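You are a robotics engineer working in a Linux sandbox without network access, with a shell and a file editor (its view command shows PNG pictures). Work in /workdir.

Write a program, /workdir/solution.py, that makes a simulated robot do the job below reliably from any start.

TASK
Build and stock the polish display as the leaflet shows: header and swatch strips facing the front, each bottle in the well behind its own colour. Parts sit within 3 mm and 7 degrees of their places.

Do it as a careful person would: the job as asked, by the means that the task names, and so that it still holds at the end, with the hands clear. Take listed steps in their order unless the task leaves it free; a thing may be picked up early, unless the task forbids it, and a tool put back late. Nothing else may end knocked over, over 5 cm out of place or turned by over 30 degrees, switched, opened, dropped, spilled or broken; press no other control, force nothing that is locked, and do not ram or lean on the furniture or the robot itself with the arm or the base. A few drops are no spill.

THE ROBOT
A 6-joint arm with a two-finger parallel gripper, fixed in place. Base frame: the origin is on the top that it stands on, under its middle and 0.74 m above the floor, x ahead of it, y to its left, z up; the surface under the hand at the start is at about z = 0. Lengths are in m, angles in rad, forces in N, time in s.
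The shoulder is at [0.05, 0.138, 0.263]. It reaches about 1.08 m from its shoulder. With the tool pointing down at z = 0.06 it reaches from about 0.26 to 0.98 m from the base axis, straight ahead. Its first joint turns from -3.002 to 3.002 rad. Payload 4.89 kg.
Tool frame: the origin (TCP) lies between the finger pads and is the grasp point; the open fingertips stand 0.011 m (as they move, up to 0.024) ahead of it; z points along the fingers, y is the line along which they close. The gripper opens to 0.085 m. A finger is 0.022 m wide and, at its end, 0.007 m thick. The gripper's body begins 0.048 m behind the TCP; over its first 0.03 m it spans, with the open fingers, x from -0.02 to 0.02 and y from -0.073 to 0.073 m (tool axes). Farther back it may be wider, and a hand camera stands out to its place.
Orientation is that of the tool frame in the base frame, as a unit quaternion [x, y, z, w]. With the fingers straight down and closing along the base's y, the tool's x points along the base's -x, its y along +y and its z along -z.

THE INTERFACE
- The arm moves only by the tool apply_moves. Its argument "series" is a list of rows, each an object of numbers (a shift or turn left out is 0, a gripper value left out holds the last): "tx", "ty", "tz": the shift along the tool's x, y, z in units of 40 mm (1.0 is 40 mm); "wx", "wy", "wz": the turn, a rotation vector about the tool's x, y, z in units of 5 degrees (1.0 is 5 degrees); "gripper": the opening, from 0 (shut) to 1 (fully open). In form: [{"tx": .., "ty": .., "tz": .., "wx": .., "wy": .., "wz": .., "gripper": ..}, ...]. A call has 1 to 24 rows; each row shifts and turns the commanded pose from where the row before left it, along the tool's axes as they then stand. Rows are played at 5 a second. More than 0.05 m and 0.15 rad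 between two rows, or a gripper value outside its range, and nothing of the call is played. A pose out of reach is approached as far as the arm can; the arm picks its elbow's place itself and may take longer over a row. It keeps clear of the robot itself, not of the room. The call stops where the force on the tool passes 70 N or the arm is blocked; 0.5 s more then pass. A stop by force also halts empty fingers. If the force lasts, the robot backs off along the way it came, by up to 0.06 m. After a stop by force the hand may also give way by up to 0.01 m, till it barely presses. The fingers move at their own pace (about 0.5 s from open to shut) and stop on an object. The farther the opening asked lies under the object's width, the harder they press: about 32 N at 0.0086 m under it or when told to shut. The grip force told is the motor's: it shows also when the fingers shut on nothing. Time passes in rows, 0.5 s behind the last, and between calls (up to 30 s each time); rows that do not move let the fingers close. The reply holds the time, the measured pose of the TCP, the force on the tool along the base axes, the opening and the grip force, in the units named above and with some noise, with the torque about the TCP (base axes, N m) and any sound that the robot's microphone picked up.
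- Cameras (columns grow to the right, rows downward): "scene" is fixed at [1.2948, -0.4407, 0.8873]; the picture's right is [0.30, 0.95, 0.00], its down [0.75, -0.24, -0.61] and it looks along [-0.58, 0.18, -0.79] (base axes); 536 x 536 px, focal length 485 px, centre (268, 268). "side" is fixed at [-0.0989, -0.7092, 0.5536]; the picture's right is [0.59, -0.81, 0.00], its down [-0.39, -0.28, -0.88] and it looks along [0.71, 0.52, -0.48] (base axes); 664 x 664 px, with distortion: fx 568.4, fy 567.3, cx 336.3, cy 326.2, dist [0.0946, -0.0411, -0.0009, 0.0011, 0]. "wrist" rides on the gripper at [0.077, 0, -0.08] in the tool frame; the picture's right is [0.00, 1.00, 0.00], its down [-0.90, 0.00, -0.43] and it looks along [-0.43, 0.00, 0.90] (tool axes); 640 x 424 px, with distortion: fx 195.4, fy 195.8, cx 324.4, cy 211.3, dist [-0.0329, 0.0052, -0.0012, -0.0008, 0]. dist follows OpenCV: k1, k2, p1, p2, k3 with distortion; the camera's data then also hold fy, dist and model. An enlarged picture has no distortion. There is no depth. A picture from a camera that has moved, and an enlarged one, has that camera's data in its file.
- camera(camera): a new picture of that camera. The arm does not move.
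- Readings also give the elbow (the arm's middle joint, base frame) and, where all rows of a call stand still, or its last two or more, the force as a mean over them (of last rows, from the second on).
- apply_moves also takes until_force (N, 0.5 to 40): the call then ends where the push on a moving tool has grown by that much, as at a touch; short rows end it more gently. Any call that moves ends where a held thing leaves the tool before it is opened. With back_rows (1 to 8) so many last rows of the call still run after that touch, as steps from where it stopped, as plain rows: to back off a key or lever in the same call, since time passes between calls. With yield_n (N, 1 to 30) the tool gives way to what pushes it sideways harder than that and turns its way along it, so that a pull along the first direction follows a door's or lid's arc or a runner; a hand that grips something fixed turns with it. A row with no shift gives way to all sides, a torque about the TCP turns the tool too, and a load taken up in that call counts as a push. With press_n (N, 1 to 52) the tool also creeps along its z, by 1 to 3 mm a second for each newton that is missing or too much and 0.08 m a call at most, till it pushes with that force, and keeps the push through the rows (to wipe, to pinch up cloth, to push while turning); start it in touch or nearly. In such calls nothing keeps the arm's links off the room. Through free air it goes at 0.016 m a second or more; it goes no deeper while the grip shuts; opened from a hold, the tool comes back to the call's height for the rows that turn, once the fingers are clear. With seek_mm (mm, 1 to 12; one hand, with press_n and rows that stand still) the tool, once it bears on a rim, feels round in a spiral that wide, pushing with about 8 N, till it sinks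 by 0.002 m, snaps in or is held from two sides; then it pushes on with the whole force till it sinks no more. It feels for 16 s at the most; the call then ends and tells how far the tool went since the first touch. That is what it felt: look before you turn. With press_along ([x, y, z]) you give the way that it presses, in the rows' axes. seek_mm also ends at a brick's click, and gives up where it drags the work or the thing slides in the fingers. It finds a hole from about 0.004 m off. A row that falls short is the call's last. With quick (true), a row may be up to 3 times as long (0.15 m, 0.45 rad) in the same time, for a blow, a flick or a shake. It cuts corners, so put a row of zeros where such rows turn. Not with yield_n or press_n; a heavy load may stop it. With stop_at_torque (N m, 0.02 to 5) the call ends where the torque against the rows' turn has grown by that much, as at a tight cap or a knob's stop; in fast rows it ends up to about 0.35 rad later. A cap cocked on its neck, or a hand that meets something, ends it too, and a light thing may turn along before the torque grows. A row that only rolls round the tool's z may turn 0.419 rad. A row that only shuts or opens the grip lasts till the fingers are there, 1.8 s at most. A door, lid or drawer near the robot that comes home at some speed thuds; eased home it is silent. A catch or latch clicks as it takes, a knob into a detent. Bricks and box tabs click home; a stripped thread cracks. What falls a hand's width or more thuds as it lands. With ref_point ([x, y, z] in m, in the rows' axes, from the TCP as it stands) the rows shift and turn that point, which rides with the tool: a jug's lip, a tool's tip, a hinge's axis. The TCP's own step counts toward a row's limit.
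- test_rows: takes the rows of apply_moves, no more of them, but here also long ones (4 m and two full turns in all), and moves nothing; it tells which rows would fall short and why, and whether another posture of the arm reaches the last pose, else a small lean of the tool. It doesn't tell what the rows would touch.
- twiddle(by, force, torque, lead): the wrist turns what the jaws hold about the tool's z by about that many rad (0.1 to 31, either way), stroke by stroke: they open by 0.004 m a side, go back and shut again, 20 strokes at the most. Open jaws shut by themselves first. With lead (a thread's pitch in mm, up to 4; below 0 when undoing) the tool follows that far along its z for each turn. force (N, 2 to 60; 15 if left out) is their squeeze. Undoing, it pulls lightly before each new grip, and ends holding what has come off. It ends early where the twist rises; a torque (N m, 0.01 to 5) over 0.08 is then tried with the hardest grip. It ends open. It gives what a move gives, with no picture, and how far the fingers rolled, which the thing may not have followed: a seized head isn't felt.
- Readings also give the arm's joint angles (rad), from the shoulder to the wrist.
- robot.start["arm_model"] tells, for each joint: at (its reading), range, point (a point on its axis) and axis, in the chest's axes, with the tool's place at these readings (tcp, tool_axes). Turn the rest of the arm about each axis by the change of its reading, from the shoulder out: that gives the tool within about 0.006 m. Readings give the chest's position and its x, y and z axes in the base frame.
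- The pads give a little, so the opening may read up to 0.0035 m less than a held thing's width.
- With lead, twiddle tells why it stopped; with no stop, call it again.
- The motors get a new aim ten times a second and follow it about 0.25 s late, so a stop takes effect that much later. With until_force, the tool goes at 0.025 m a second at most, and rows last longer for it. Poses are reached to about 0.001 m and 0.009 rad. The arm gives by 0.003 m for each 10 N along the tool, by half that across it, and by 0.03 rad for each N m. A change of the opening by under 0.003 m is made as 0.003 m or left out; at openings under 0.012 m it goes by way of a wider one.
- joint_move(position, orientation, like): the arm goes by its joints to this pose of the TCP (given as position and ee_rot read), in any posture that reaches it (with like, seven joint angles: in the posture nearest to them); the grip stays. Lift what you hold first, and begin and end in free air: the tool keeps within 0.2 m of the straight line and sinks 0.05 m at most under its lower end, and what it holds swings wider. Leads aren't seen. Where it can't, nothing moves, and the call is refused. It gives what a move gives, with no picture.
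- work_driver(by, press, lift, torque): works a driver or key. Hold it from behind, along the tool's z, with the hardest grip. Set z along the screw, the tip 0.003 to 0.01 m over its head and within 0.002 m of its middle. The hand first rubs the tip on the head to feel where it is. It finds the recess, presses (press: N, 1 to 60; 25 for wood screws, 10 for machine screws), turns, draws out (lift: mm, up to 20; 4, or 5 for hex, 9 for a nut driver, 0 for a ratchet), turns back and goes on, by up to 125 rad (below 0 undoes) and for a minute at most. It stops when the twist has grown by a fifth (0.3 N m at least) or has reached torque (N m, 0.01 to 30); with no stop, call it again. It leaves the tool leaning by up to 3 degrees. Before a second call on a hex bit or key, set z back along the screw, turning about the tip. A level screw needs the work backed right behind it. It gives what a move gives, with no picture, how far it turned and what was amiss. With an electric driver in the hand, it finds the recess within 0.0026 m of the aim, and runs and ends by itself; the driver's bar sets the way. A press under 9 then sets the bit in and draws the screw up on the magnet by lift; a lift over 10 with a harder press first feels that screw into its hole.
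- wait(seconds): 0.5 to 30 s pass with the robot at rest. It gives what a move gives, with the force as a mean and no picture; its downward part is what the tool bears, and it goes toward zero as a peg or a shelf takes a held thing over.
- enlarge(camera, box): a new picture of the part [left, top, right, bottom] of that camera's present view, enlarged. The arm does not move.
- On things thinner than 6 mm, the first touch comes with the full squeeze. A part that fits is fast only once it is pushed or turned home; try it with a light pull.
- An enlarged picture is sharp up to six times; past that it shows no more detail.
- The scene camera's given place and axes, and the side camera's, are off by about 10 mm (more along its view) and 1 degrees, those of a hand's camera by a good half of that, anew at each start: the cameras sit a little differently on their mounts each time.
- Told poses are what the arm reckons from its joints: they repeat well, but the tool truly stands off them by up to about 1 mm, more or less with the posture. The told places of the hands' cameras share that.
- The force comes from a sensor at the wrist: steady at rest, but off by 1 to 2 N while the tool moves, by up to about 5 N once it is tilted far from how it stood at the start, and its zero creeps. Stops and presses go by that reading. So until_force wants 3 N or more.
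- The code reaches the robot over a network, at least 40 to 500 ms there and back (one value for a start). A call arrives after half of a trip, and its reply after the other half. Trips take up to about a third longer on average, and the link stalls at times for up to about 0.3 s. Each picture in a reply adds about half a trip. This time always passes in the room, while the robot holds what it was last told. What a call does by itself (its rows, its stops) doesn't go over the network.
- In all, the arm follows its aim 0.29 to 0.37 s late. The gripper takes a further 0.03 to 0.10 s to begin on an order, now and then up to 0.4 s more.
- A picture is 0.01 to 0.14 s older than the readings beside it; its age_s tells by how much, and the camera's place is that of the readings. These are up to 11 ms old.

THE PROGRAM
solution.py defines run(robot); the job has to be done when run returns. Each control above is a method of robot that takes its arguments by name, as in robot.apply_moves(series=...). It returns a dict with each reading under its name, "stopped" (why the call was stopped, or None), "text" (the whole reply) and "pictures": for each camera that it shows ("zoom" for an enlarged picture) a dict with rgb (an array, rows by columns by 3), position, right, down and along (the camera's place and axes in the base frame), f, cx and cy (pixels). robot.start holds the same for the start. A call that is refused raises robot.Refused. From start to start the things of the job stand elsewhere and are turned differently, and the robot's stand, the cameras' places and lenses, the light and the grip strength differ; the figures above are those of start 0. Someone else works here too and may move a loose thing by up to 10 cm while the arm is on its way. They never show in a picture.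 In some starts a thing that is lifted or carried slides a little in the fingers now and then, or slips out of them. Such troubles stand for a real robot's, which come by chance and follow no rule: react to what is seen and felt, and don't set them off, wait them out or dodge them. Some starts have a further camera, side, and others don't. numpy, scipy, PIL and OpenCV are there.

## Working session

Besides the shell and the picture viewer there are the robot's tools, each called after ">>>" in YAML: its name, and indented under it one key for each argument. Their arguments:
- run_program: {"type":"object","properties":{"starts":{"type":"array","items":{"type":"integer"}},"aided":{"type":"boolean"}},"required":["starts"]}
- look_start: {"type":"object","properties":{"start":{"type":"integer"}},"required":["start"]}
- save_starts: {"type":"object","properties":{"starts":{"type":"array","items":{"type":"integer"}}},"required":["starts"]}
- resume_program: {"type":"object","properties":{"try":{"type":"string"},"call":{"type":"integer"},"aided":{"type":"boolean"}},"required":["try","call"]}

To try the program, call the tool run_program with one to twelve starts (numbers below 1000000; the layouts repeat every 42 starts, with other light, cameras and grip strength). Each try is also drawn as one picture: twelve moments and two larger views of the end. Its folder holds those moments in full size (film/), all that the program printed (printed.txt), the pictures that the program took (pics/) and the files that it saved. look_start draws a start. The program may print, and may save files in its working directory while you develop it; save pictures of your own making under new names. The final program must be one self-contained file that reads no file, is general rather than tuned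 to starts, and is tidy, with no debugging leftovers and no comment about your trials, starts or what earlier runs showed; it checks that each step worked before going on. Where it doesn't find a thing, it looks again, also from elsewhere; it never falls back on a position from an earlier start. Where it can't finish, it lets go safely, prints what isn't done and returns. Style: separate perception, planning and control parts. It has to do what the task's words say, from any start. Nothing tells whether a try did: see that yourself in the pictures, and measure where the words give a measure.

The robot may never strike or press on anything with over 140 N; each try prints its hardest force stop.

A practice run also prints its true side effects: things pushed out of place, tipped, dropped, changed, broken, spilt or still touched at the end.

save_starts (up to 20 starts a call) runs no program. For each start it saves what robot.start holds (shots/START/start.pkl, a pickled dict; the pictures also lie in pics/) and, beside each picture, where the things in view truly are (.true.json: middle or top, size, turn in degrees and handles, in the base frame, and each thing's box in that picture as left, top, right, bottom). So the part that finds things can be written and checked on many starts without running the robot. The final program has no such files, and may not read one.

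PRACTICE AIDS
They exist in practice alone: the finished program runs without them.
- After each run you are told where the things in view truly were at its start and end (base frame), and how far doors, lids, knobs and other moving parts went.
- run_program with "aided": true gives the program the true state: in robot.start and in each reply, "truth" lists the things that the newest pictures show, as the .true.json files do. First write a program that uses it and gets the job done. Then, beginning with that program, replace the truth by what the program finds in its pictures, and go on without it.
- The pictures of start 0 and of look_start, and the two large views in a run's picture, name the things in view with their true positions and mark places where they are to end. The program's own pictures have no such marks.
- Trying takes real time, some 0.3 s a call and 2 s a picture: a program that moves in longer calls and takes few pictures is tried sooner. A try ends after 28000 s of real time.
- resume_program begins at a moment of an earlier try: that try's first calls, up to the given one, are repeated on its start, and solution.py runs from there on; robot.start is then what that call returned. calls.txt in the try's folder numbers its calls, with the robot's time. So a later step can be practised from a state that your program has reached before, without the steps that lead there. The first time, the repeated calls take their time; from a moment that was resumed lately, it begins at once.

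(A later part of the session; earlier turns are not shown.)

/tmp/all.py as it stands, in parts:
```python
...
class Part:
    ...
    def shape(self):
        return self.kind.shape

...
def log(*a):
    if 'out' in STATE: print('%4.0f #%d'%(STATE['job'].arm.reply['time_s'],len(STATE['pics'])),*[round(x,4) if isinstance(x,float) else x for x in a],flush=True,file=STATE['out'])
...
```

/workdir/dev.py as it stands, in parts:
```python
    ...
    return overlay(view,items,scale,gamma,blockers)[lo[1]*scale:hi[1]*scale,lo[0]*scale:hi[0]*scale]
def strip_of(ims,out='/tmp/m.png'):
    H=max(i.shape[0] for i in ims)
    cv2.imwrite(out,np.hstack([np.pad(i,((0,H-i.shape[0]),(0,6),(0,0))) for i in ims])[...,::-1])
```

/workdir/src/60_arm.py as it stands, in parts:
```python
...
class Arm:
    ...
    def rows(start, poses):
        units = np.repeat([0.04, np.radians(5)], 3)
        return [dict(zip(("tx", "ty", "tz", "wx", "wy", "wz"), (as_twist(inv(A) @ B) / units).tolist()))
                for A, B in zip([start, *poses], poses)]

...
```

```bash
cd /workdir && cat src/45_world.py
```

```text
# ----------------------------------------------------------------------------
# Perception: what stands where
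# ----------------------------------------------------------------------------
class Kind:
    """A sort of part. Given in mm and degrees.

    levels: heights at which it may stand, in its holder or on it;
    lean and play: how far it can lean in its holder, and in its seat;
    support: the share of its edges that a picture must meet;
    hover: the height over its seat from which it is lined up;
    falls: how it may lie after a fall, as heights of its middle, pitches and rolls.
    """

    def __init__(self, name, shape, count=1, levels=(0,), lean=0, play=0, support=0.3, hover=0, falls=()):
        self.name, self.shape, self.count, self.support = name, shape, count, support
        self.levels, self.lean, self.play, self.hover = np.array(levels) / 1000, lean, play, hover / 1000
        poses = [pose(Z * z / 1000, 0, pitch, roll) @ pose(-shape.bounds.mean(0))
                 for ranges in falls for z, pitch, roll in product(*ranges)]
        self.falls = [T for T in poses if apply(T, corners(shape.bounds))[:, 2].min() > -0.008]

    def rests(self, upset=False, fallen=False):
        """How it may stand at the start or, if upset, after a knock or a fall."""
        rests = [pose(Z * z) for z in self.levels[:1 if self.lean and not upset else None]]
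        if upset and self.lean:
            rests += [pose(Z * z, roll=roll) for z in self.levels[:1] for roll in (-self.lean, self.lean)]
        return rests + self.falls * fallen

    def sway(self, upset=False):
        """Doubt about its tilt, about its own axes."""
        return np.array([2.6 if self.lean else 0.3, 0.3, 0.3]) + (3 if self.falls else 1.5) * upset


BASES, LEAFLETS = Kind("base", BASE), Kind("leaflet", LEAFLET, support=0.2)
HEADERS = Kind("header", HEADER, 1, (4, 16), 12, 2.5, 0.40, 52)
SIDES = Kind("side", SIDE, 2, (4, 16), 12, 2, 0.34, 36,
             [((5, 16, 27, 40), (-13, 0, 13), (-103, -90, -77, 77, 90, 103)), ((56, 68), (0,), (-46, -30, 30, 46))])
TIERS = Kind("tier", TIER, 2, (2, 17), 0, 0, 0.38, 56, [(range(15, 125, 15), (-11, 0, 11), (-50, -25, 0, 25, 50))])
BOTTLES = Kind("bottle", BOTTLE, 12, (3, 17), 0, 0, 0.35, 88,
               [((15, 31, 82, 117), (90,), (0,)), ((58, 107, 142), (0,), (0,)), ((49, 98, 133), (0, 16, 33), (0,)),
                ((20, 37, 44, 51, 87, 94, 101, 122, 129, 136), (54, 74, 104), (0,))])
STRIPS = Kind("strip", STRIP, 3, (4, 10), 24, 0, 0.45, 30)
PLANKS = Kind("fallen strip", PLANK, 3, (), 8, 8, 0.5, 30, [((4, 17, 71, 106), (0,), (90,))])
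LOOSE_KINDS = (HEADERS, SIDES, TIERS, BOTTLES, STRIPS, PLANKS)


class Part:
    """A thing on the table. Once fitted, place is where it belongs in the base's frame."""

    def __init__(self, kind, T, support=0.0, views=(), upset=False):
        self.kind, self.pose, self.support = kind, T, support
        self.views, self.upset, self.place, self.colour = list(views), upset, None, None

    @property
    def shape(self):
        return self.kind.shape

    @property
    def forms(self):
        """The kinds as which it may turn up after a fall."""
        return (STRIPS, PLANKS) if self.kind in (STRIPS, PLANKS) else (self.kind,)

    def unlike(self, other):
        """How different two parts are: by colour if they have one, else by place."""
        if self.colour is None:
            return apart(self.pose, other.pose)[0]
        change = self.colour - other.colour
        return np.linalg.norm(change - 0.5 * change.mean())

    def lookalikes(self):
        """Poses that may pass for its own after an upset: a strip leaning otherwise, a tier shifted by a well."""
        top = pose(self.shape.bounds[1] * Z)
        changes = {STRIPS: [top @ pose(roll=roll) @ inv(top) for roll in range(-24, 25, 6)],
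                   TIERS: [pose(X * x) for x in (0, -0.048, 0.048)]}
        return self.pose @ np.array(changes[self.kind]) if self.upset and self.kind in changes else [self.pose]

    def extent(self, margin=0.008):
        return apply(self.pose, corners(self.shape.bounds + [[-margin], [margin]]))

    def overlaps(self, other):
        """Whether it runs into the other part; a bottle may stand in a well of the base or of a tier."""
        if apart(self.pose, other.pose)[0] > 0.3 or self.kind is BOTTLES and other.kind in (BASES, TIERS):
            return False
        cores = self.shape.cores * ((0.3, 0.3, 1) if self.upset and self.kind is BOTTLES else 1)
        gap = distance_to(apply(self.pose, skin(cores)), other.pose, other.shape.boxes).min()
        return gap < (-0.001 if self.upset and self.kind.falls else 0.001)

    @property
    def middle(self):
        return apply(self.pose, self.shape.bounds.mean(0))

    @property
    def foot(self):
        """The height of its lowest corner."""
        return self.extent(0)[:, 2].min()

    @property
    def top(self):
        return self.extent(0)[:, 2].max()


def assembly(parts, origin):
    """The parts as one shape in the origin's frame."""
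    return Shape([moved_edges(inv(origin) @ p.pose, p.shape.edges) for p in parts], BASE.boxes)


class World:
    """The parts as last seen. Its methods take pictures that were made already and move nothing."""

    def __init__(self):
        self.parts, self.base, self.leaflet = [], None, None

    def loose(self, *kinds):
        return [p for p in self.parts if p.kind in kinds and p.place is None]

    def fitted(self):
        return [p for p in self.parts if p.place is not None]

    def others(self, without):
        return [p for p in (*self.parts, self.leaflet) if p and p not in without]

    def solids(self, *without):
        return [(p.pose, LEAFLET_STAND if p is self.leaflet else p.shape.boxes) for p in self.others(without)]

    def blockers(self, *without):
        return [(p.pose, p.shape.cores) for p in self.others(without) if p is not self.leaflet]

    def screened(self, eye, target):
        """Whether the leaflet stands between the two points."""
        ends = apply(inv(self.leaflet.pose), [eye, target]) if self.leaflet else None
        return ends is not None and rays_hit(ends[0], ends[1:], LEAFLET.boxes)[0]

    def under(self, part):
        """The base or the tier on which a part lies, or None."""
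        foot = np.r_[part.middle[:2], part.foot][None]
        return next((p for p in self.fitted() if p.kind in (BASES, TIERS)
                     and distance_to(foot, p.pose, p.shape.boxes)[0] < 0.003), None)

    def find_base(self, views, centre, radius):
        """Likely bases, best first, in pictures whose camera is not adjusted yet."""
        found = search(views, BASE, BASES.rests(), centre, radius, BASES.support, lift=15, lean=1.5)
        return [Part(BASES, pose((*T[:2, 3], 0), yaw_of(T)), support) for T, support in found]

    def adjust_wrist(self, views):
        """Fits the wrist camera's mount and the base together, from pictures of the base from all sides."""
        level = pose((*self.base.pose[:2, 3], 0), yaw_of(self.base.pose))
        reaches = (0.003, 0.0015, 0.001, 0.001)
        if len(views) < 5:
            reaches = (0.024, 0.016, 0.012, 0.008, 0.005, *reaches)
        self.base.pose, self.base.support = fit(views, BASE, level, spread((20, 20, 1), (0.05, 0.05, 5)),
                                                reaches=reaches, camera_doubt=spread(8, 1))
        return self.base.support > BASES.support

    def adjust_fixed(self, views):
        """Fits a fixed camera's mount to the parts; False if it does not see them."""
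        shape = assembly(self.parts, np.eye(4))
        return bool(views) and align_camera(views, shape, self.blockers()) > 0.25

    def find_leaflet(self, views):
        found = search(views, LEAFLET, [pose(roll=-30)], self.base.pose[:3, 3], 0.35, LEAFLETS.support)
        self.leaflet = Part(LEAFLETS, *found[0]) if found else None

    def sight(self, views, kinds, centre, radius, upset=False, fallen=False):
        """Everything in the pictures that looks like a part of one of these kinds."""
        blockers = [(p.pose, p.shape.cores) for p in self.fitted()]
        return [Part(kind, T, support, views, upset) for kind in LOOSE_KINDS if views and kind in kinds
                for T, support in search(views, kind.shape, kind.rests(upset, fallen), centre, radius,
                                         kind.support, kind.count, blockers, upset, lean=kind.sway(upset))]

    def admits(self, part, gone=()):
        """Whether a sighting is clear enough and runs into neither the table nor anything that is still there."""
        if self.leaflet and distance_to(part.middle[None], self.leaflet.pose, LEAFLET_STAND)[0] < 0:
            return False
        return (part.support > part.kind.support and part.foot > -0.003
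                and not any(part.overlaps(p) for p in self.parts if p not in gone))

    def choose(self, sightings, wanted):
        """The clearest sightings that run into nothing else, as many of each kind as wanted."""
        chosen = []
        for part in sorted(sightings, key=lambda p: (LOOSE_KINDS.index(p.kind), -p.support)):
            if (sum(p.kind is part.kind for p in chosen) < wanted.count(part.kind) and self.admits(part)
                    and not any(part.overlaps(p) for p in chosen)):
                chosen.append(part)
        return chosen

    def face_print(self, part, ways, views, blockers):
        """Gives a strip or the header the one of these poses at which its print shows; False if it has none.

        Empty slots and rims look much like a strip's edges, so an upset strip has to show its swatches clearly.
        """
        marks = np.nan_to_num([print_contrast(views, part.shape, T, blockers) for T in ways], nan=0.25)
        part.pose, part.support = fit(views, part.shape, ways[marks.argmax()], spread(1, 0.5), blockers)
        if part.upset: log("  print", marks)  # dev
        return marks.max() > (0.6 if part.upset and part.kind is STRIPS else 0.2)

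    def study(self, part, more_views=()):
        """Settles a sighted part's pose, the way that it faces, and its colour; False if it does not hold up."""
        views = [*part.views, *more_views]
        blockers = self.blockers(part, *(p for p in self.loose(*part.forms) if part.overlaps(p)))
        fits = [fit(views, part.shape, T, resting_doubt(T, lean=part.kind.sway(part.upset)), blockers)
                for T in part.lookalikes()]
        part.pose, part.support = max(fits, key=lambda found: found[1])
        real = True
        if part.kind in (STRIPS, HEADERS):
            real &= self.face_print(part, [part.pose, part.pose @ pose(yaw=180)], views, blockers)
        if part.kind in (STRIPS, BOTTLES):
            part.colour = (strip_colour if part.kind is STRIPS else lacquer_colour)(views, part.pose, blockers)
            real &= np.isfinite(part.colour).all()
        if part.upset: log("  study", part.kind.name, ps(part.pose), part.support, real, part.colour)  # dev
        part.support *= real
        return part.support > part.kind.support + 0.07 * (part.upset and part.kind is BOTTLES)

    def read_plank(self, part, views):
        """Tells which way round a strip is that was stood on end; False if it does not stand there."""
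        blockers = self.blockers(part)
        poses = part.pose @ grid((-0.002, 0, 0.002), 0, 0, np.linspace(-12, 12, 49), 0, 0)
        standing = poses[edge_share(views, PLANK, poses, 0.0015, 250, blockers).argmax()]
        log("  plank", ps(standing))  # dev
        strip = Part(STRIPS, standing, upset=True)
        if self.face_print(strip, [standing @ T for T in STRIP_IN_PLANK], views, blockers):
            part.kind, part.pose = STRIPS, strip.pose
        return part.kind is STRIPS

    def find_at(self, part, T, views):
        """Looks for a part that may have dropped into the slot or well at T; False if it is not there.

        A strip may also have come to stand beside the slot, and one that lies there must not pass for standing.
        """
        part.pose, part.upset = T, True
        if part.kind is not STRIPS:
            return self.track_released(part, views, part.kind.lean)
        found = []
        for across in (0, -4, 4, -7, 7, -10, 10):
            part.pose = T @ pose((0, across / 1000, 0.007 if across else 0))
            self.track_released(part, views, 0 if across else STRIPS.lean)
            if self.face_print(part, [part.pose], views, self.blockers(part)):
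                found.append((part.support, part.pose))
        part.support, part.pose = max(found, key=lambda result: result[0], default=(0.0, T))
        rests = [rest for rest in PLANKS.falls if abs(rest[2, 3] - T[2, 3] - 0.008) < 0.015]
        return part.support > STRIPS.support and not search(views, PLANK, rests, T[:3, 3], 0.04, part.support + 0.05,
                                                            1, self.blockers(part), True, lean=PLANKS.sway(True))

    def sort_out(self, sightings, wanted, more_views):
        """Studies all sightings of the survey, and takes the best of them for the loose parts."""
        for part in sightings:
            self.study(part, more_views)
        self.parts = [self.base]
        self.parts += self.choose(sightings, wanted)

    def confirm(self, part, views):
        """Refines the pose of a part that is about to be taken; False if it is not there."""
        doubt = resting_doubt(part.pose, lift=0.3, lean=0.4 * part.kind.sway())
        T, support = fit(views, part.shape, part.pose, doubt, self.blockers(part))
        if len(views) == 1 or support < part.kind.support: log("  confirm", part.kind.name, ps(inv(part.pose) @ T), round(support, 2))  # dev
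        if support > part.kind.support:
            part.pose = T
        return support > part.kind.support

    def missing(self, views, centre, radius):
        """The parts near the centre that the pictures should show and do not; of fitted ones, only bottles."""
        near = [p for p in self.parts if (p.place is None or p.kind is BOTTLES)
                and np.linalg.norm((p.pose[:3, 3] - centre)[:2]) < radius]
        return [p for p in near if sum(visible(view, p.shape, p.pose, self.blockers(p)).sum() for view in views) > 40
                and not self.confirm(p, views)]

    def track_held(self, part, views, pads):
        """Follows a part that may have slid and turned between the finger pads; False if it is not seen."""
        across = np.abs(pads[:3, 1] @ part.pose[:3, :3]) > 0.7
        turns = np.linspace(-1, 1, 25) * (12 if across[1] and part.kind is not BOTTLES else 30)
        slides = grid(np.arange(-8, 9) * 0.002, 0, np.arange(-3, 15) * 0.002, 0, turns, 0)
        doubt = spread(np.where(across, 1, 2), np.where(across, 1.5, (0.4, 0.4, 0.7)))
        part.pose, part.support = trace(views, part.shape, part.pose, pads @ slides @ inv(pads) @ part.pose,
                                        doubt, self.blockers(part))
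        return part.support > 0.25

    def track_released(self, part, views, lean):
        """Follows a part that was let go over a slot or well, where it may stick or lean; False if it is not seen."""
        middle = pose(part.shape.bounds.mean(0))
        rolls = grid(0, 0, 0, np.linspace(-lean, lean, 1 + 2 * min(6, int(lean))), 0, 0)
        slides = grid(np.arange(-4, 5) * 0.002, 0, np.arange(-1, 12) * 0.002, 0, np.arange(-5, 6) * 2, 0)
        poses = part.pose @ rolls[:, None] @ middle @ slides @ inv(middle)
        part.pose, part.support = trace(views, part.shape, part.pose, poses.reshape(-1, 4, 4),
                                        spread(2, (3, 1.5, 1)), self.blockers(part))
        return part.support > part.kind.support

    def shift_display(self, T):
        motion = T @ inv(self.base.pose)
        for part in self.fitted():
            part.pose = motion @ part.pose

    def track_display(self, views):
        """Follows small shifts of the base with all that is on it; False if it is not there."""
        T, support = fit(views, assembly(self.fitted(), self.base.pose), self.base.pose,
                         spread((5, 5, 0.1), (0.02, 0.02, 3)), self.blockers(), (0.005, 0.003, 0.0015, 0.001))
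        log("  display", ps(inv(self.base.pose) @ T), round(support, 2))  # dev
        if support > BASES.support:
            self.shift_display(T)
        return support > BASES.support

    def find_display(self, views):
        shape = assembly(self.fitted(), self.base.pose)
        centre = self.base.pose[:3, 3]
        found = search(views, shape, [pose(centre * Z)], centre, 0.16, BASES.support, lift=0.3, lean=0.05)
        if found:
            self.shift_display(found[0][0])
        return bool(found)

    def track_play(self, part, views):
        """Refines where a fitted part stands within the play of its seat."""
        T, support = fit(views, part.shape, part.pose, spread((0.6, 0.6, 0.1), (0.15, 0.1, 0.3)),
                         self.blockers(part), (0.0015, 0.001))
        log("  play", part.kind.name, ps(inv(self.base.pose @ part.place) @ T), round(support, 2))  # dev
        if support > 0.3:
            part.pose = T

    def sits(self, part, place):
        """Whether the part is all the way down in its place, and in line with it."""
        error = inv(self.base.pose @ place) @ part.pose
        foot, middle = corners(part.shape.bounds * [1, 1, 0]), part.shape.bounds.mean(0)
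        angle = lean_of(error) if part.kind is BOTTLES else apart(np.eye(4), error)[1]
        log("  seated", ps(error), round(part.support, 2), np.array([apply(error, foot)[:, 2].max() * 1000, np.linalg.norm(apply(error, middle) - middle) * 1000, angle]))  # dev
        truth_log(None, part)  # dev
        return (part.kind is not PLANKS and apply(error, foot)[:, 2].max() < 0.003 and angle < 5
                and np.linalg.norm(apply(error, middle) - middle) < 0.0028)
```

```bash
cd /workdir && sed -n 1,175p src/55_steps.py; cat build.py; cat hooks.py; ls
```

```text
# ----------------------------------------------------------------------------
# Planning: where to look, the leaflet's steps, grasps and the ways into the seats
# ----------------------------------------------------------------------------
def circle(centre, radius, height=0.03):
    return np.c_[ring(*centre[:2], radius)[:, :2], np.full(20, height)]


def viewpoints(eye, target, mount, now, solids, headings=range(0, 360, 20), roll=0):
    """Tool poses that put the wrist camera at the eye, with the target clear of the fingers; handiest first.

    They keep well clear of the solids, and high enough to pass over whatever else lies on the table.
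    """
    sight, options, hand = np.subtract(target, eye), [], hand_skin(FULL_GAP, 0.012)
    for heading in headings:
        tilt = np.degrees(np.arctan2(sight @ pose(yaw=heading)[:3, 0], -sight[2])) + 7
        T = tool_pose(eye, heading, tilt, roll) @ pose(-mount[:3, 3])
        if in_reach(T) and apply(T, hand)[:, 2].min() > VIEW_FLOOR:
            options.append((abs(tilt) + 0.1 * np.degrees(abs(posture(T)[0][5] - posture(now)[0][5])), T))
    options.sort(key=lambda option: option[0])
    return islice((T for _, T in options if clearance(T, hand, solids) > 0.02), 4)


def zones_round(base, onlooker):
    """Middles of the patches of table to search: first those beside the base and on the onlooker's side of it."""
    front = np.sign(apply(inv(base), onlooker)[1])
    spots = [(0, 0.13), (-0.33, 0.1), (0.33, 0.1), (0, -0.15), (-0.33, -0.2), (0.33, -0.2),
             (0, 0.42), (-0.33, 0.4), (0.33, 0.4), (-0.6, 0), (0.6, 0)]
    centres = [apply(base, (x, front * y, 0)) for x, y in spots]
    return [c for c in centres if 0.15 < np.hypot(*c[:2]) < 1.15]


ROWS = [pose((0, -0.066, 0.006)), pose((0, -0.010, 0.0552)), pose((0, 0.046, 0.090))]
ROW_NAMES = ("bottom", "middle", "top")


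class Step:
    """One part to fit: its place in the base's frame, and the earlier steps whose parts bear it."""

    def __init__(self, name, kind, place, bearers=()):
        self.name, self.kind, self.place, self.bearers = name, kind, place, bearers
        self.part = self.home = self.origin = None
        self.tries = self.failures = 0

    @property
    def done(self):
        return self.part is not None and self.part.place is not None

    def seat(self, base):
        """The place in the robot's frame, following the play of the parts that bear it."""
        if not self.bearers:
            return base @ self.place
        ends = apply(base, [(x / 1000, *self.place[1:3, 3]) for x in SIDES_X])
        moved = np.array([apply(step.part.pose @ inv(base @ step.place), end)
                          for step, end in zip((self.bearers[0], self.bearers[-1]), ends)])
        turn = np.degrees(np.cross(unit(ends[1] - ends[0]), unit(moved[1] - moved[0]))[2])
        return pose(moved.mean(0), turn) @ pose(-ends.mean(0)) @ base @ self.place


def leaflet_steps():
    """All steps in the leaflet's order; rows run from the bottom up, wells from left to right."""
    sides = [Step(f"{name} side", SIDES, pose((x / 1000, 0.028, 0.006), 90))
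             for name, x in zip(("left", "right"), SIDES_X)]
    tiers = [Step(f"{name} tier", TIERS, row, sides) for name, row in zip(ROW_NAMES[1:], ROWS[1:])]
    rows = list(zip(ROW_NAMES, ROWS, ([], tiers[:1], tiers[1:])))
    strips = [Step(f"{name} strip", STRIPS, row @ pose((0, -0.019, 0.006)), tier) for name, row, tier in rows]
    bottles = [Step(f"bottle {k} of the {name} row", BOTTLES, row @ pose((x / 1000, 0.007, 0.004)), tier)
               for name, row, tier in rows for k, x in enumerate(WELLS_X, 1)]
    return [*sides, *tiers, *strips, *bottles, Step("header", HEADERS, pose((0, 0.084, 0.088)), sides)]


def strips_by_row(strips):
    """Cream, silver and gold, told apart by how yellow they are."""
    silver, cream, gold = sorted(strips, key=lambda part: part.colour[0] - part.colour[2])
    return cream, silver, gold


class Handle:
    """Where the fingers take a part. Given in mm and degrees.

    width and opening: its size across the fingers, and their gap round it;
    spots: where the lowest corner of the fingertips may go (x, z); tilt: the favoured tilt of the hand;
    beds: the frames on the part in which these hold, with y across the fingers and z towards the hand.
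    """

    def __init__(self, width, opening, spots, tilt, beds=(np.eye(4),)):
        self.width, self.opening, self.spots = width / 1000, opening / 1000, np.array(spots) / 1000
        self.tilt, self.beds = tilt, beds

    def tool(self, spot, heading, tilt):
        tips = tool_pose((spot[0], 0, spot[1] + 0.011 * np.sin(np.radians(abs(tilt)))), heading, tilt)
        return tips @ pose((0, 0, -finger_tip(self.width)))


def plate_beds(x, z, thickness, yaw=0):
    """Beds under a part that lies on its front or its back, for fingers that close along its x, turned by yaw."""
    return [frame(np.c_[Z, side * X, side * Y], np.array([x, -side * thickness / 2, z]) / 1000) @ pose(yaw=yaw)
            for side in (1, -1)]


HANDLES = {
    HEADERS: Handle(4, 20, [(0, 98)], 25),
    SIDES: Handle(8, 22, [(4, 70), (16, 72)], 5),
    TIERS: Handle(53, 61, [(0, 1.5), (-20, 1.5), (20, 1.5)], 0),
    BOTTLES: Handle(16.8, 32, [(0, 48)], 10),
    STRIPS: Handle(4, 16, [(0, 13)], 10),
    PLANKS: Handle(25, 34, [(-5, 0.3), (35, 0.3)], 45, plate_beds(0, 90, 4)),
}
SIDE_FORK = Handle(18, 27, [(3, 0.5), (3, 2.5)], 45, plate_beds(56, 98, 8))
TIER_EDGE = Handle(14, 24, [(0, -18), (48, -18), (-48, -18)], 0,
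                   [pose((0, side * 0.0265, 0.007), roll=-side * 90) for side in (1, -1)])
PINCHES = {
    SIDES: [Handle(18, 24, [(3, 0.5), (3, 2.5)], 0, plate_beds(56, 98, 8)),
            Handle(61.2, 67, [(0, 0.5), (0, 2.5)], 0, plate_beds(-38, 30.6, 8, 90))],
    BOTTLES: [Handle(27, 32, [(-20, 6)], 0, plate_beds(0, 38, 27)),
              Handle(16.8, 21.5, [(17, 7), (27, 7)], 0, plate_beds(0, 38, 27))],
    PLANKS: [Handle(25, 31, [(0, 0.3), (45, 0.3), (-45, 0.3)], 0, plate_beds(0, 90, 4))],
}


def handle_of(part):
    """The handle by which a part can be stood upright; a fallen side is taken by its fork."""
    return SIDE_FORK if part.kind is SIDES and lean_of(part.pose) > 60 else HANDLES[part.kind]


class Grasp:
    """A way to take a part.

    tool: the tool's pose on the gripped part; give: how the part's frame moves as the fingers
    close on it; goal and turn: the frame to which the part is carried, and its pose in that.
    """

    def __init__(self, part, handle, bed, tool, give, goal):
        self.part, self.handle, self.bed, self.tool, self.give = part, handle, bed, bed @ tool, give
        self.goal, self.turn = goal, None
        self.opening = handle.opening + round(0.05 * abs(give[1, 2]), 3) * (part.kind is STRIPS)

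    def on(self, lift=0.0):
        """The tool's pose on the part, or with the part drawn out by so much."""
        T = self.part.pose @ self.give
        axis = T[:3, np.abs(T[2, :3]).argmax()]
        return shifted(T @ self.tool, lift * (axis * np.sign(axis[2]) if self.part.kind.lean else Z))

    def before(self, gap):
        """The tool's pose on its way in, with the fingertips this far short of the part."""
        part, T = self.part, self.on()
        way = Z if part.kind is BOTTLES else (part.pose @ self.give @ self.bed)[:3, 2]
        depth = ((part.extent(0) - apply(T, Z * finger_tip(self.handle.width))) @ way).max()
        return shifted(T, (depth + gap) * way)

    def room(self, solids):
        """The least clearance of the open hand on its way in."""
        return min(clearance(T, hand_skin(self.opening), solids)
                   for T in (self.on(0.003), self.before(0.005), self.before(0.025)))


def gives_of(part):
    """A bottle is round, so it may be taken from any side. Of a fallen strip either end may go down.

    A strip has play in its holder: the fingers set it upright, or lean it away from what is near.
    """
    if part.kind is BOTTLES:
        return [pose(yaw=spin) for spin in range(0, 180, 15)]
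    if part.kind is STRIPS and lean_of(part.pose) < 60:
        return [pose(), *(pose(roll=roll - np.degrees(np.arcsin(part.pose[2, 1]))) for roll in (0, -4, 4))]
    return [pose(), pose(PLANK.bounds[1] * Z, pitch=180)] if part.kind is PLANKS else [pose()]


def grasps(part, handle, goal, turns, solids, least=0.002):
    """Ways to take a part by a handle that also suit the goal with one of the turns, best first."""
    kind, options = part.kind, []
    outline = np.vstack([corners(b) for b in hand_boxes(handle.opening)])

    def workable(T, body, lift):
        foot = apply(body, corners(part.shape.bounds))[:, 2].min()
import glob,sys,re
def source(dev=(),upto='99'):
    fs=[f for f in sorted(glob.glob('/workdir/src/*.py')) if f.split('/')[-1][:2]<=upto]
    s='\n'.join(open(f).read() for f in fs)
    if not dev: return ''.join(l for l in s.splitlines(True) if not l.rstrip().endswith('# dev'))
    return s+'\n'+'\n'.join(open(f).read() for f in dev)
if __name__=='__main__':
    open('/workdir/solution.py','w').write(source(sys.argv[1:]))
import time,pickle,atexit
np.set_printoptions(precision=2,suppress=True,linewidth=170,legacy='1.25')
STATE={'pics':[]}
def ps(T):
    e=Rotation.from_matrix(T[:3,:3]).as_euler('ZYX',degrees=True)
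    return '(%.1f %.1f %.1f | %.1f %.1f %.1f)'%(*(T[:3,3]*1000),*e)
def log(*a):
    if 'out' in STATE: print('%4.0f #%d'%(STATE['job'].arm.reply['time_s'],len(STATE['pics'])),*[round(x,4) if isinstance(x,float) else x for x in a],flush=True,file=STATE['out'])
def truth_of(part):
    tr=STATE.get('truth')
    if not tr: return
    T=part.pose;c=apply(T,part.shape.bounds.mean(0));size=sorted(part.shape.bounds[1]-part.shape.bounds[0])
    same=[t for t in tr.values() for t in t if np.allclose(sorted(t['size']),size,atol=0.002)]
    if same:
        t=min(same,key=lambda t:np.linalg.norm(t['centre']-c))
        if np.linalg.norm(t['centre']-c)<0.025: return t['name'].split()[0],(t['centre']-c)@T[:3,:3]*1000,'yaw %.1f'%wrap(t['yaw']-yaw_of(T)),'tilt',t['tilt']
def truth_log(job,part):
    t=truth_of(part)
    if t: log('    truth',*t)
def DEV(job,robot):
    import sys
    STATE['out']=open('log.txt','w');STATE['job']=job
    enlarge=robot.enlarge
    def look(**kw):
        r=enlarge(**kw);j=job
        if 'truth' in r:
            tr=r['truth'] if isinstance(r['truth'],list) else r['truth']['things']
            STATE.setdefault('truth',{})[kw['camera']]=tr
            for t in tr:
                old=STATE.setdefault('where',{}).setdefault(t['name'],[]);c=np.array(t['centre'])
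                if not any(np.linalg.norm(c-o)<0.008 for o in old):
                    old.append(c)
                    if 'surveyed' in STATE and not any(np.linalg.norm(apply(p.pose if p is not j.held else j.arm.pose@j.hold,p.shape.bounds.mean(0))-c)<0.012 for p in j.world.parts): log('    TRUTH elsewhere',t['name'],t['centre'],t['yaw'],t['tilt'])
                if t['tilt']>3 and STATE.setdefault('tilted',{}).get(t['name'])!=t['tilt']:
                    STATE['tilted'][t['name']]=t['tilt'];log('    TRUTH tilt',t['name'],t['centre'],t['yaw'],t['tilt'])
        f=sys._getframe(1);names=[]
        while f: names.append(f.f_code.co_name);f=f.f_back
        tag=[n for n in names if n not in('look','look_fixed','<listcomp>','<genexpr>','<dictcomp>')][0]
        STATE['pics'].append(dict(tag=tag,camera=kw['camera'],tool=j.arm.pose,gap=j.arm.gap,held=j.held and j.world.parts.index(j.held),hold=j.hold,errors={n:c.error for n,c in j.eyes.cameras.items()},leaflet=j.world.leaflet and j.world.leaflet.pose,parts=[(p.kind.name,p.pose,p.place) for p in j.world.parts],truth=STATE.get('truth',{}).get(kw['camera']),pic={k:v for k,v in r['pictures']['zoom'].items() if k!='rgb'}))
        if kw['camera']=='wrist':STATE['pics'][-1]['pic']['position']=(j.arm.pose@j.eyes.mount)[:3,3]
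        return r
    robot.enlarge=look
    survey,build=job.survey,job.build
    def surveyed():
        survey();w=job.world
        log('SURVEY base',ps(w.base.pose),round(w.base.support,2),'leaflet',w.leaflet and (ps(inv(w.base.pose)@w.leaflet.pose),round(w.leaflet.support,2)),job.eyes.fixed)
        for n,c in job.eyes.cameras.items(): log('  cam',n,as_twist(c.error)*np.repeat([1e3,57.3],3))
        for p in w.parts[1:]: log('  part',p.kind.name,ps(p.pose),round(p.support,2),p.colour if p.colour is not None else '',*(truth_of(p) or ()))
        STATE['surveyed']=[(p.kind.name,p.pose,p.colour) for p in w.parts]
        if 'AFTER_SURVEY' in globals(): AFTER_SURVEY(job)
    def built():
        try: build()
        except Setback: raise
        except Exception: FINISH(job);raise
    job.survey,job.build=surveyed,built
    return job
def FINISH(job):
    log('END',[s.name for s in job.steps if not s.done])
    pickle.dump(dict(pics=STATE['pics'],colours=STATE.get('colours'),surveyed=STATE.get('surveyed'),errors={n:c.error for n,c in job.eyes.cameras.items()},leaflet=job.world.leaflet and job.world.leaflet.pose,final=[(s.name,s.part and s.part.pose,s.place) for s in job.steps],base=job.world.base and job.world.base.pose),open('log.pkl','wb'));STATE['out'].close()
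aided.py
build.py
cal0.py
cal1.py
cal2.py
crop.py
dev.py
edit.py
epi.py
fitdev.py
hooks.py
hooks2.py
hooks3.py
hooks4.py
hooks5.py
hooks6.py
hooks7.py
meas.py
mont.py
o2.py
o3.py
pics
plancheck.py
probe_lib.py
runs
shots
solution.py
src
start0
tab.py
vv.py
x0.pkl
x1.pkl
```

```bash
cd /workdir && ls shots | head -3; f=$(find shots start0 -name '*.true.json' | head -1); echo $f; head -c 900 $f; echo; ls runs | sed 's/_start.*//' | uniq -c | tr '\n' ' '; cat > /tmp/hast.py <<'EOF'
import pickle,glob
for f in sorted(glob.glob('/workdir/runs/*/log.pkl')):
    d=pickle.load(open(f,'rb'))
    t=d['pics'][-1].get('truth') if d.get('pics') else None
    print(f.split('/')[-2], 'T' if t else '-',end='; ')
EOF
python /tmp/hast.py
```

```text
0
1
10
shots/84/pics/000_wrist.true.json
{"time_s": 0.0, "things": [{"name": "display base", "centre": [0.625, -0.099, 0.01], "size": [0.256, 0.2, 0.02], "yaw": 8.0, "tilt": 0, "foot_top_z": [0.0, 0.02], "box": [375, 155, 479, 270]}, {"name": "stepped side", "centre": [0.914, -0.127, 0.061], "size": [0.13, 0.008, 0.114], "yaw": 4.0, "tilt": 0, "foot_top_z": [0.004, 0.118], "box": [386, 292, 402, 361]}, {"name": "display tier", "centre": [0.977, -0.327, 0.023], "size": [0.246, 0.053, 0.014], "yaw": 4.0, "tilt": 0, "foot_top_z": [0.016, 0.03], "box": [307, 295, 331, 352]}, {"name": "stepped side", "centre": [1.017, -0.174, 0.061], "size": [0.13, 0.008, 0.114], "yaw": 4.0, "tilt": 0, "foot_top_z": [0.004, 0.118], "box": [367, 317, 378, 364]}, {"name": "display tier", "centre": [0.972, -0.244, 0.023], "size": [0.246, 0.053, 0.014], "yaw": 4.0, "tilt": 0, "foot_top_z": [0.016, 0.03], "box": [338, 293, 358, 351]}, {"name": "header pa
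      1 003       1 005       1 006       1 007       1 008       1 009       5 010       1 011       1 012       1 013       3 014       1 015       2 016       4 017       8 018      12 019       8 020       8 021       8 022       8 024       6 025       8 026       8 027       8 028       8 029       2 032       8 033       6 034 Traceback (most recent call last):
  File "/tmp/hast.py", line 4, in <module>
    t=d['pics'][-1].get('truth') if d.get('pics') else None
                                    ^^^^^
AttributeError: 'list' object has no attribute 'get'
```

```bash
cd /workdir && cat > /tmp/stat.py <<'EOF'
import pickle,glob,numpy as np,sys
from numpy.linalg import inv
np.set_printoptions(precision=1,suppress=True,linewidth=200)
mid={'side':57,'tier':7,'strip':12.5,'bottle':38,'header':61}
R={}
for f in sorted(sum([glob.glob('/workdir/runs/%s_*/log.pkl'%r) for r in sys.argv[1:]],[])):
    d=pickle.load(open(f,'rb'))
    if not isinstance(d,dict) or 'final' not in d: continue
    B=d['base'];worst=(0,'')
    for name,T,place in d['final']:
        if T is None: continue
        k=[k for k in mid if k in name][0];m=np.array([0,0,mid[k]/1000,1])
        e=(inv(B)@T@m-place@m)[:3]*1000
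        if np.linalg.norm(e)>8: continue
        key=name if k!='bottle' else 'bottle '+name.split()[-2]
        R.setdefault(key,[]).append(e)
        worst=max(worst,(round(np.linalg.norm(e[:2]),1),name))
    print(f.split('/')[-2],worst,end='; ')
print()
for k,v in R.items():
    v=np.array(v);n=np.linalg.norm(v[:,:2],axis=1)
    print('%-16s n=%3d mean'%(k,len(v)),v.mean(0),'sd',v.std(0),'|xy| p50 %.1f p90 %.1f max %.1f'%(*np.percentile(n,[50,90]),n.max()))
EOF
python /tmp/stat.py 019 020 021 022 024 025 026 027 028 029 032
```

```text
019_start1 (np.float64(2.7), 'bottle 3 of the middle row'); 019_start13 (np.float64(1.4), 'bottle 4 of the middle row'); 019_start29 (np.float64(0.3), 'left side'); 019_start30 (np.float64(1.9), 'header'); 019_start33 (np.float64(2.3), 'bottle 2 of the middle row'); 019_start5 (np.float64(2.0), 'bottle 3 of the middle row'); 019_start6 (np.float64(1.4), 'bottle 3 of the top row'); 019_start8 (np.float64(2.4), 'header'); 019_start9 (np.float64(1.4), 'bottle 1 of the top row'); 020_start13 (np.float64(2.0), 'header'); 020_start16 (np.float64(2.3), 'header'); 020_start18 (np.float64(1.4), 'bottle 2 of the middle row'); 020_start21 (np.float64(2.0), 'bottle 2 of the bottom row'); 020_start25 (np.float64(2.0), 'bottle 2 of the middle row'); 020_start29 (np.float64(2.2), 'bottle 4 of the top row'); 020_start4 (np.float64(0.8), 'right side'); 020_start7 (np.float64(2.1), 'bottle 1 of the top row'); 021_start1 (np.float64(1.1), 'middle tier'); 021_start10 (np.float64(1.2), 'top tier'); 021_start11 (np.float64(1.6), 'middle strip'); 021_start12 (np.float64(1.1), 'middle strip'); 021_start14 (np.float64(2.7), 'bottom strip'); 021_start17 (np.float64(1.3), 'middle strip'); 021_start20 (np.float64(0.9), 'middle tier'); 021_start32 (np.float64(0.9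), 'middle strip'); 022_start1 (np.float64(1.2), 'middle strip'); 022_start12 (np.float64(1.1), 'top strip'); 022_start14 (np.float64(1.4), 'middle strip'); 022_start17 (np.float64(1.3), 'left side'); 022_start20 (np.float64(1.4), 'top strip'); 022_start22 (0, ''); 022_start33 (np.float64(1.2), 'top strip'); 022_start36 (np.float64(0.9), 'middle tier'); 024_start1 (np.float64(1.4), 'bottle 1 of the middle row'); 024_start13 (np.float64(1.8), 'bottle 2 of the middle row'); 024_start14 (np.float64(2.5), 'header'); 024_start17 (np.float64(2.2), 'header'); 024_start20 (np.float64(2.4), 'header'); 024_start29 (np.float64(1.2), 'top tier'); 024_start33 (np.float64(2.0), 'middle strip'); 024_start4 (np.float64(0.8), 'bottle 2 of the bottom row'); 025_start16 (np.float64(1.1), 'middle strip'); 025_start25 (np.float64(0.9), 'middle strip'); 025_start29 (np.float64(1.1), 'top strip'); 025_start33 (np.float64(0.8), 'middle tier'); 025_start4 (np.float64(1.5), 'middle strip'); 025_start7 (np.float64(1.6), 'top strip'); 026_start1 (np.float64(0.7), 'right side'); 026_start13 (np.float64(0.5), 'top tier'); 026_start14 (np.float64(0.5), 'left side'); 026_start17 (np.float64(0.4), 'left side'); 026_start20 (np.float64(0.6), 'left side'); 026_start29 (np.float64(0.5), 'right side'); 026_start36 (np.float64(0.5), 'left side'); 026_start4 (np.float64(0.5), 'left side'); 027_start1 (np.float64(1.3), 'top strip'); 027_start13 (np.float64(1.5), 'bottle 4 of the middle row'); 027_start14 (np.float64(2.2), 'middle strip'); 027_start17 (np.float64(1.6), 'bottle 1 of the bottom row'); 027_start20 (np.float64(1.4), 'bottle 2 of the top row'); 027_start29 (np.float64(2.1), 'bottle 1 of the top row'); 027_start33 (np.float64(1.9), 'bottle 4 of the middle row'); 027_start4 (np.float64(1.4), 'bottle 4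 of the middle row'); 028_start1 (np.float64(0.9), 'bottle 4 of the top row'); 028_start13 (np.float64(2.2), 'bottle 2 of the middle row'); 028_start14 (np.float64(2.6), 'bottle 3 of the middle row'); 028_start20 (np.float64(2.0), 'bottle 3 of the bottom row'); 028_start22 (0, ''); 028_start29 (np.float64(2.3), 'bottle 1 of the top row'); 028_start33 (np.float64(1.9), 'bottle 4 of the middle row'); 028_start4 (np.float64(2.0), 'bottle 1 of the top row'); 029_start0 (np.float64(1.5), 'top strip'); 029_start10 (np.float64(1.1), 'top tier'); 029_start17 (np.float64(0.7), 'top tier'); 029_start2 (np.float64(0.9), 'right side'); 029_start36 (np.float64(0.3), 'left side'); 029_start5 (np.float64(2.0), 'top strip'); 029_start7 (np.float64(0.9), 'top strip'); 029_start9 (np.float64(0.5), 'right side'); 032_start2030 (np.float64(2.7), 'header'); 032_start22 (np.float64(1.4), 'left side'); 
left side        n= 77 mean [ 0.2 -0.1 -0.3] sd [0.3 0.4 0.3] |xy| p50 0.5 p90 0.8 max 1.4
right side       n= 73 mean [-0.1  0.1 -0.2] sd [0.3 0.5 0.3] |xy| p50 0.4 p90 0.9 max 1.2
middle tier      n= 68 mean [ 0.2 -0.2 -0.4] sd [0.5 0.5 0.3] |xy| p50 0.6 p90 1.0 max 1.3
top tier         n= 69 mean [ 0.2 -0.  -0.3] sd [0.6 0.5 0.3] |xy| p50 0.7 p90 1.1 max 1.4
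bottom strip     n= 59 mean [ 0.  -0.  -0.2] sd [0.5 0.3 0.4] |xy| p50 0.5 p90 0.8 max 2.7
middle strip     n= 62 mean [ 0.3 -0.3 -0.4] sd [0.7 0.6 0.5] |xy| p50 0.9 p90 1.5 max 2.2
top strip        n= 63 mean [ 0.3 -0.1 -0.2] sd [0.8 0.6 0.5] |xy| p50 0.9 p90 1.5 max 2.3
bottle bottom    n=148 mean [ 0.1 -0.1 -0.5] sd [0.5 0.6 0.4] |xy| p50 0.5 p90 1.2 max 2.0
bottle middle    n=144 mean [ 0.4 -0.2 -0.8] sd [0.7 0.8 0.4] |xy| p50 0.9 p90 1.9 max 2.7
bottle top       n=144 mean [ 0.5 -0.1 -0.6] sd [0.7 0.8 0.5] |xy| p50 0.9 p90 1.8 max 2.5
header           n= 29 mean [ 0.2  0.2 -0.4] sd [0.9 1.1 1. ] |xy| p50 1.0 p90 2.4 max 2.7
```

```bash
cd /workdir && sed -n '640,800p' runs/033_start4223/calls.txt | awk '{printf "%s:%s:%s  ", $1,$2,substr($4,1,5)}' | fold -w 220; echo; ls runs/033_start4223/pics/*.png | sed 's/.*\///' | sort -n | tail -120 | sed 's/_zoom.png//' | tr '\n' ' '
```

```text
640:819.9:apply  641:822.1:apply  642:823.3:wait  643:823.5:test_  644:824.9:apply  645:826.1:wait  646:826.2:enlar  647:826.5:enlar  648:826.9:enlar  649:827.2:enlar  650:829.2:apply  651:833.0:apply  652:835.5:apply  6
53:838.3:apply  654:839.8:apply  655:842.6:apply  656:844.1:apply  657:846.4:apply  658:847.5:wait  659:847.7:test_  660:849.1:apply  661:850.3:wait  662:850.5:enlar  663:850.7:enlar  664:851.1:enlar  665:851.4:enlar  66
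6:853.3:apply  667:857.1:apply  668:859.5:apply  669:862.3:apply  670:863.9:apply  671:866.7:apply  672:868.2:apply  673:870.5:apply  674:871.6:wait  675:871.8:test_  676:873.2:apply  677:874.4:wait  678:874.5:enlar  679
:874.8:enlar  680:875.2:enlar  681:875.5:enlar  682:877.5:apply  683:881.2:apply  684:883.7:apply  685:886.5:apply  686:888.0:apply  687:890.8:apply  688:892.2:apply  689:894.5:apply  690:895.6:wait  691:895.8:test_  692
:897.2:apply  693:898.4:wait  694:898.5:enlar  695:898.8:enlar  696:899.2:enlar  697:899.5:enlar  698:901.4:apply  699:905.2:apply  700:907.6:apply  701:910.4:apply  702:911.9:apply  703:914.8:apply  704:916.3:apply  705
:918.5:apply  706:919.6:wait  707:919.9:test_  708:924.4:apply  709:925.5:wait  710:927.0:apply  711:928.8:apply  712:931.1:apply  713:934.0:apply  714:935.3:apply  715:938.1:apply  716:939.5:apply  717:940.6:apply  718:
941.8:apply  719:943.6:apply  720:944.8:wait  721:945.0:test_  722:947.0:apply  723:948.1:wait  724:948.3:enlar  725:948.6:test_  726:951.4:apply  727:952.6:wait  728:952.8:enlar  729:953.9:test_  730:954.1:test_  731:95
6.1:apply  732:957.3:wait  733:957.4:enlar  734:959.0:apply  735:961.2:apply  736:962.4:wait  737:963.6:apply  738:965.2:apply  739:966.4:wait  740:966.7:enlar  741:967.0:enlar  742:967.2:enlar  743:968.3:test_  744:972.
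7:apply  745:973.9:wait  746:974.1:enlar  747:974.3:enlar  748:974.8:enlar  749:975.0:enlar  750:977.0:apply  751:980.7:apply  752:983.1:apply  753:984.8:apply  754:986.6:apply  755:987.8:wait  756:987.9:enlar  757:988.2
:enlar  758:988.6:enlar  759:988.9:enlar  760:990.1:test_  761:990.3:test_  762:994.6:apply  763:995.7:wait  764:995.9:enlar  765:997.4:apply  766:999.7:apply  767:1000.8:wait  768:1002.1:apply  769:1003.7:apply  770:100
4.8:wait  771:1005.0:enlar  772:1005.3:enlar  773:1005.5:enlar  774:1006.6:test_  775:1011.2:apply  776:1012.4:wait  777:1012.5:enlar  778:1012.8:enlar  779:1013.2:enlar  780:1013.5:enlar  781:1015.4:apply  782:1019.2:ap
ply  783:1021.7:apply  784:1024.5:apply  785:1026.1:apply  786:1028.9:apply  787:1030.5:apply  788:1032.7:apply  789:1033.8:wait  790:1034.0:test_  791:1035.5:apply  792:1036.6:wait  793:1036.8:enlar  794:1037.0:enlar  7
95:1037.5:enlar  796:1037.7:enlar  797:1039.7:apply  798:1043.3:apply  799:1045.7:apply  800:1047.3:apply  
518 520 527 528 529 530 535 542 543 544 549 550 551 552 559 560 561 562 567 574 575 576 582 583 584 585 592 593 594 595 601 609 610 611 616 617 618 619 626 627 628 629 635 643 644 645 649 650 651 652 659 660 661 662 667 675 676 677 681 682 683 684 697 698 699 700 714 715 716 717 730 731 732 733 747 748 749 750 778 782 787 794 795 796 801 802 803 804 811 812 813 814 819 826 827 828 832 833 834 835 849 850 851 852 859 860 861 862 867 874 875 876 880 881 882 883 891 892 893 894 
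```

```bash
cd /workdir && cat > /tmp/mm.py <<'EOF'
import sys,cv2,numpy as np
d=sys.argv[1];H=int(sys.argv[2]);rows=[]
for r in sys.argv[3:]:
    ims=[]
    for n in r.split(','):
        i=cv2.imread('%s/pics/%03d_zoom.png'%(d,int(n)));i=cv2.resize(i,None,fx=H/i.shape[0],fy=H/i.shape[0],interpolation=cv2.INTER_AREA)
        cv2.putText(i,n,(4,18),0,0.6,(0,0,255),2);ims.append(i)
    rows.append(np.hstack(ims))
W=max(r.shape[1] for r in rows)
cv2.imwrite('/tmp/m.png',np.vstack([np.pad(r,((0,4),(0,W-r.shape[1]),(0,0))) for r in rows]))
EOF
python /tmp/mm.py runs/033_start4223 300 681,682,683,684 697,698,699,700 747,748,749,750 801,802,803,804
```

```text
(no output)
```

View /tmp/m.png

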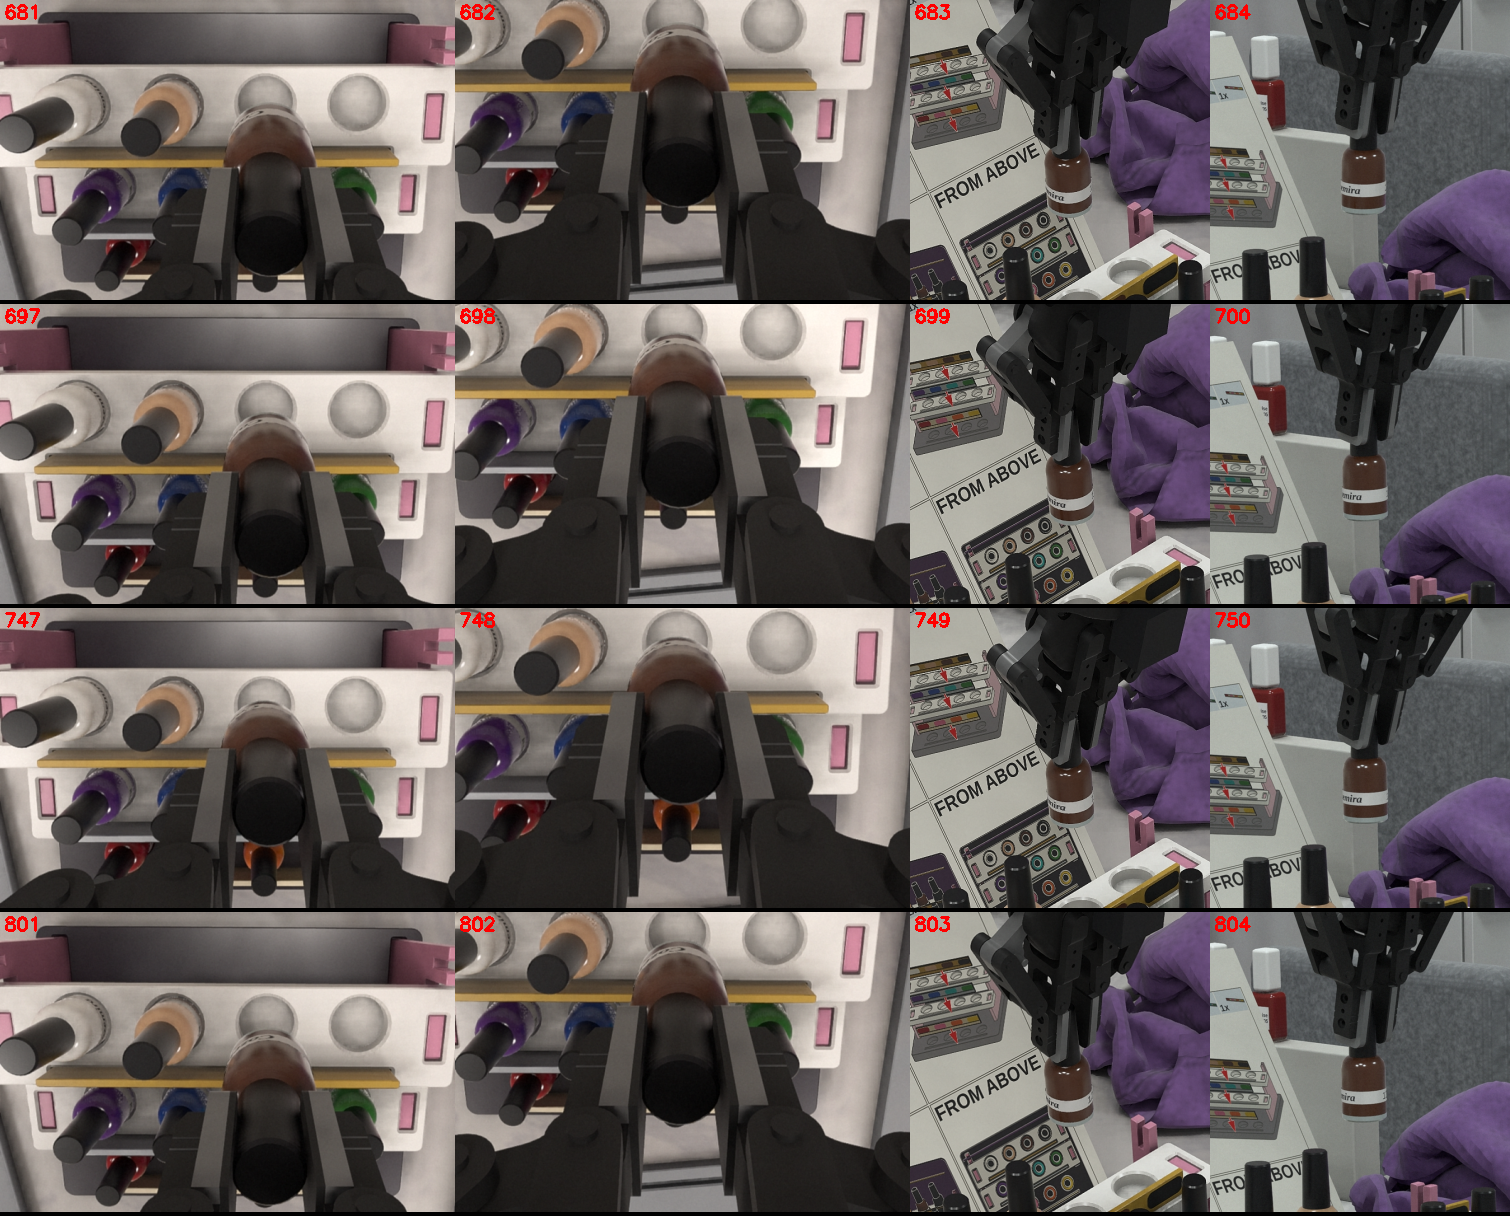

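```bash
cd /workdir && grep -n "# dev" src/70_job.py | cut -c1-220; grep -h "insert" runs/028_*/log.txt runs/032_*/log.txt runs/027_*/log.txt | head -20; sed -n '/def trace/,/^def [a-z_]*(.*:$/p' src/40_search.py | head -40
```

```text
159:                log("  below", ps(inv(T) @ part.pose), seen, round(part.support, 2))  # dev
178:            log("zone", centre, [k.name for k in wanted], [(p.kind.name, round(p.support, 2)) for p in sightings][:6])  # dev
184:                    log("  found again", match.kind.name, ps(found.pose), round(found.support, 2), found.colour, match.colour)  # dev
214:            log("  LOST at", ps(self.held.pose), self.arm.gap, self.arm.reply["stopped"])  # dev
226:            log("  touch", ps(inv(goal) @ arm.pose))  # dev
265:        log("pick", step.name, ps(part.pose), "grasp", ps(grasp.give @ grasp.tool), yaw_of(grasp.turn))  # dev
297:        log("  in hand", len(views), ps(inv(tool @ before) @ part.pose), round(part.support, 2))  # dev
298:        truth_log(self, part)  # dev
332:            log("  down", ps(inv(seat) @ arm.pose @ self.hold), arm.force, arm.reply["ft_torque"], (arm.reply["stopped"] or "")[:18])  # dev
337:                    log("  stir", ps(inv(seat) @ arm.pose @ self.hold), arm.force, arm.reply["ft_torque"])  # dev
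340:                log("  seek", ps(inv(seat) @ arm.pose @ self.hold), arm.force, arm.reply["ft_torque"])  # dev
386:                log("  raked", ps(inv(end) @ arm.pose), arm.reply["stopped"])  # dev
412:            log("SETBACK", step.name, setback, ps(self.arm.pose), self.arm.gap)  # dev
444:            STATE["colours"] = (swatches, [p.colour for p in parts])  # dev
459:            if not all(step.done for step in due): raise Setback("strict")  # dev
466:    job = DEV(job, robot)  # dev
471:        log("STOPPED", setback)  # dev
475:    undone = undone[:1]  # dev
477:    FINISH(job)  # dev
def trace(views, shape, guess, poses, doubt, blockers):
    """Finds a shape at the guess or, if that fits clearly better, near one of the poses. Gives (pose, support)."""
    scores = edge_share(views, shape, poses, 0.0015, 250, blockers)
    fits = [fit(views, shape, T, doubt, blockers, (0.002, 0.001, 0.001))
            for T in (guess, *best_apart(poses, scores, 0.003, 6, True))]
    return max(fits, key=lambda found: found[1] - 0.004 * np.dot(apart(guess, found[0]), (1000, 0.5)))


def align_camera(views, shape, blockers):
```

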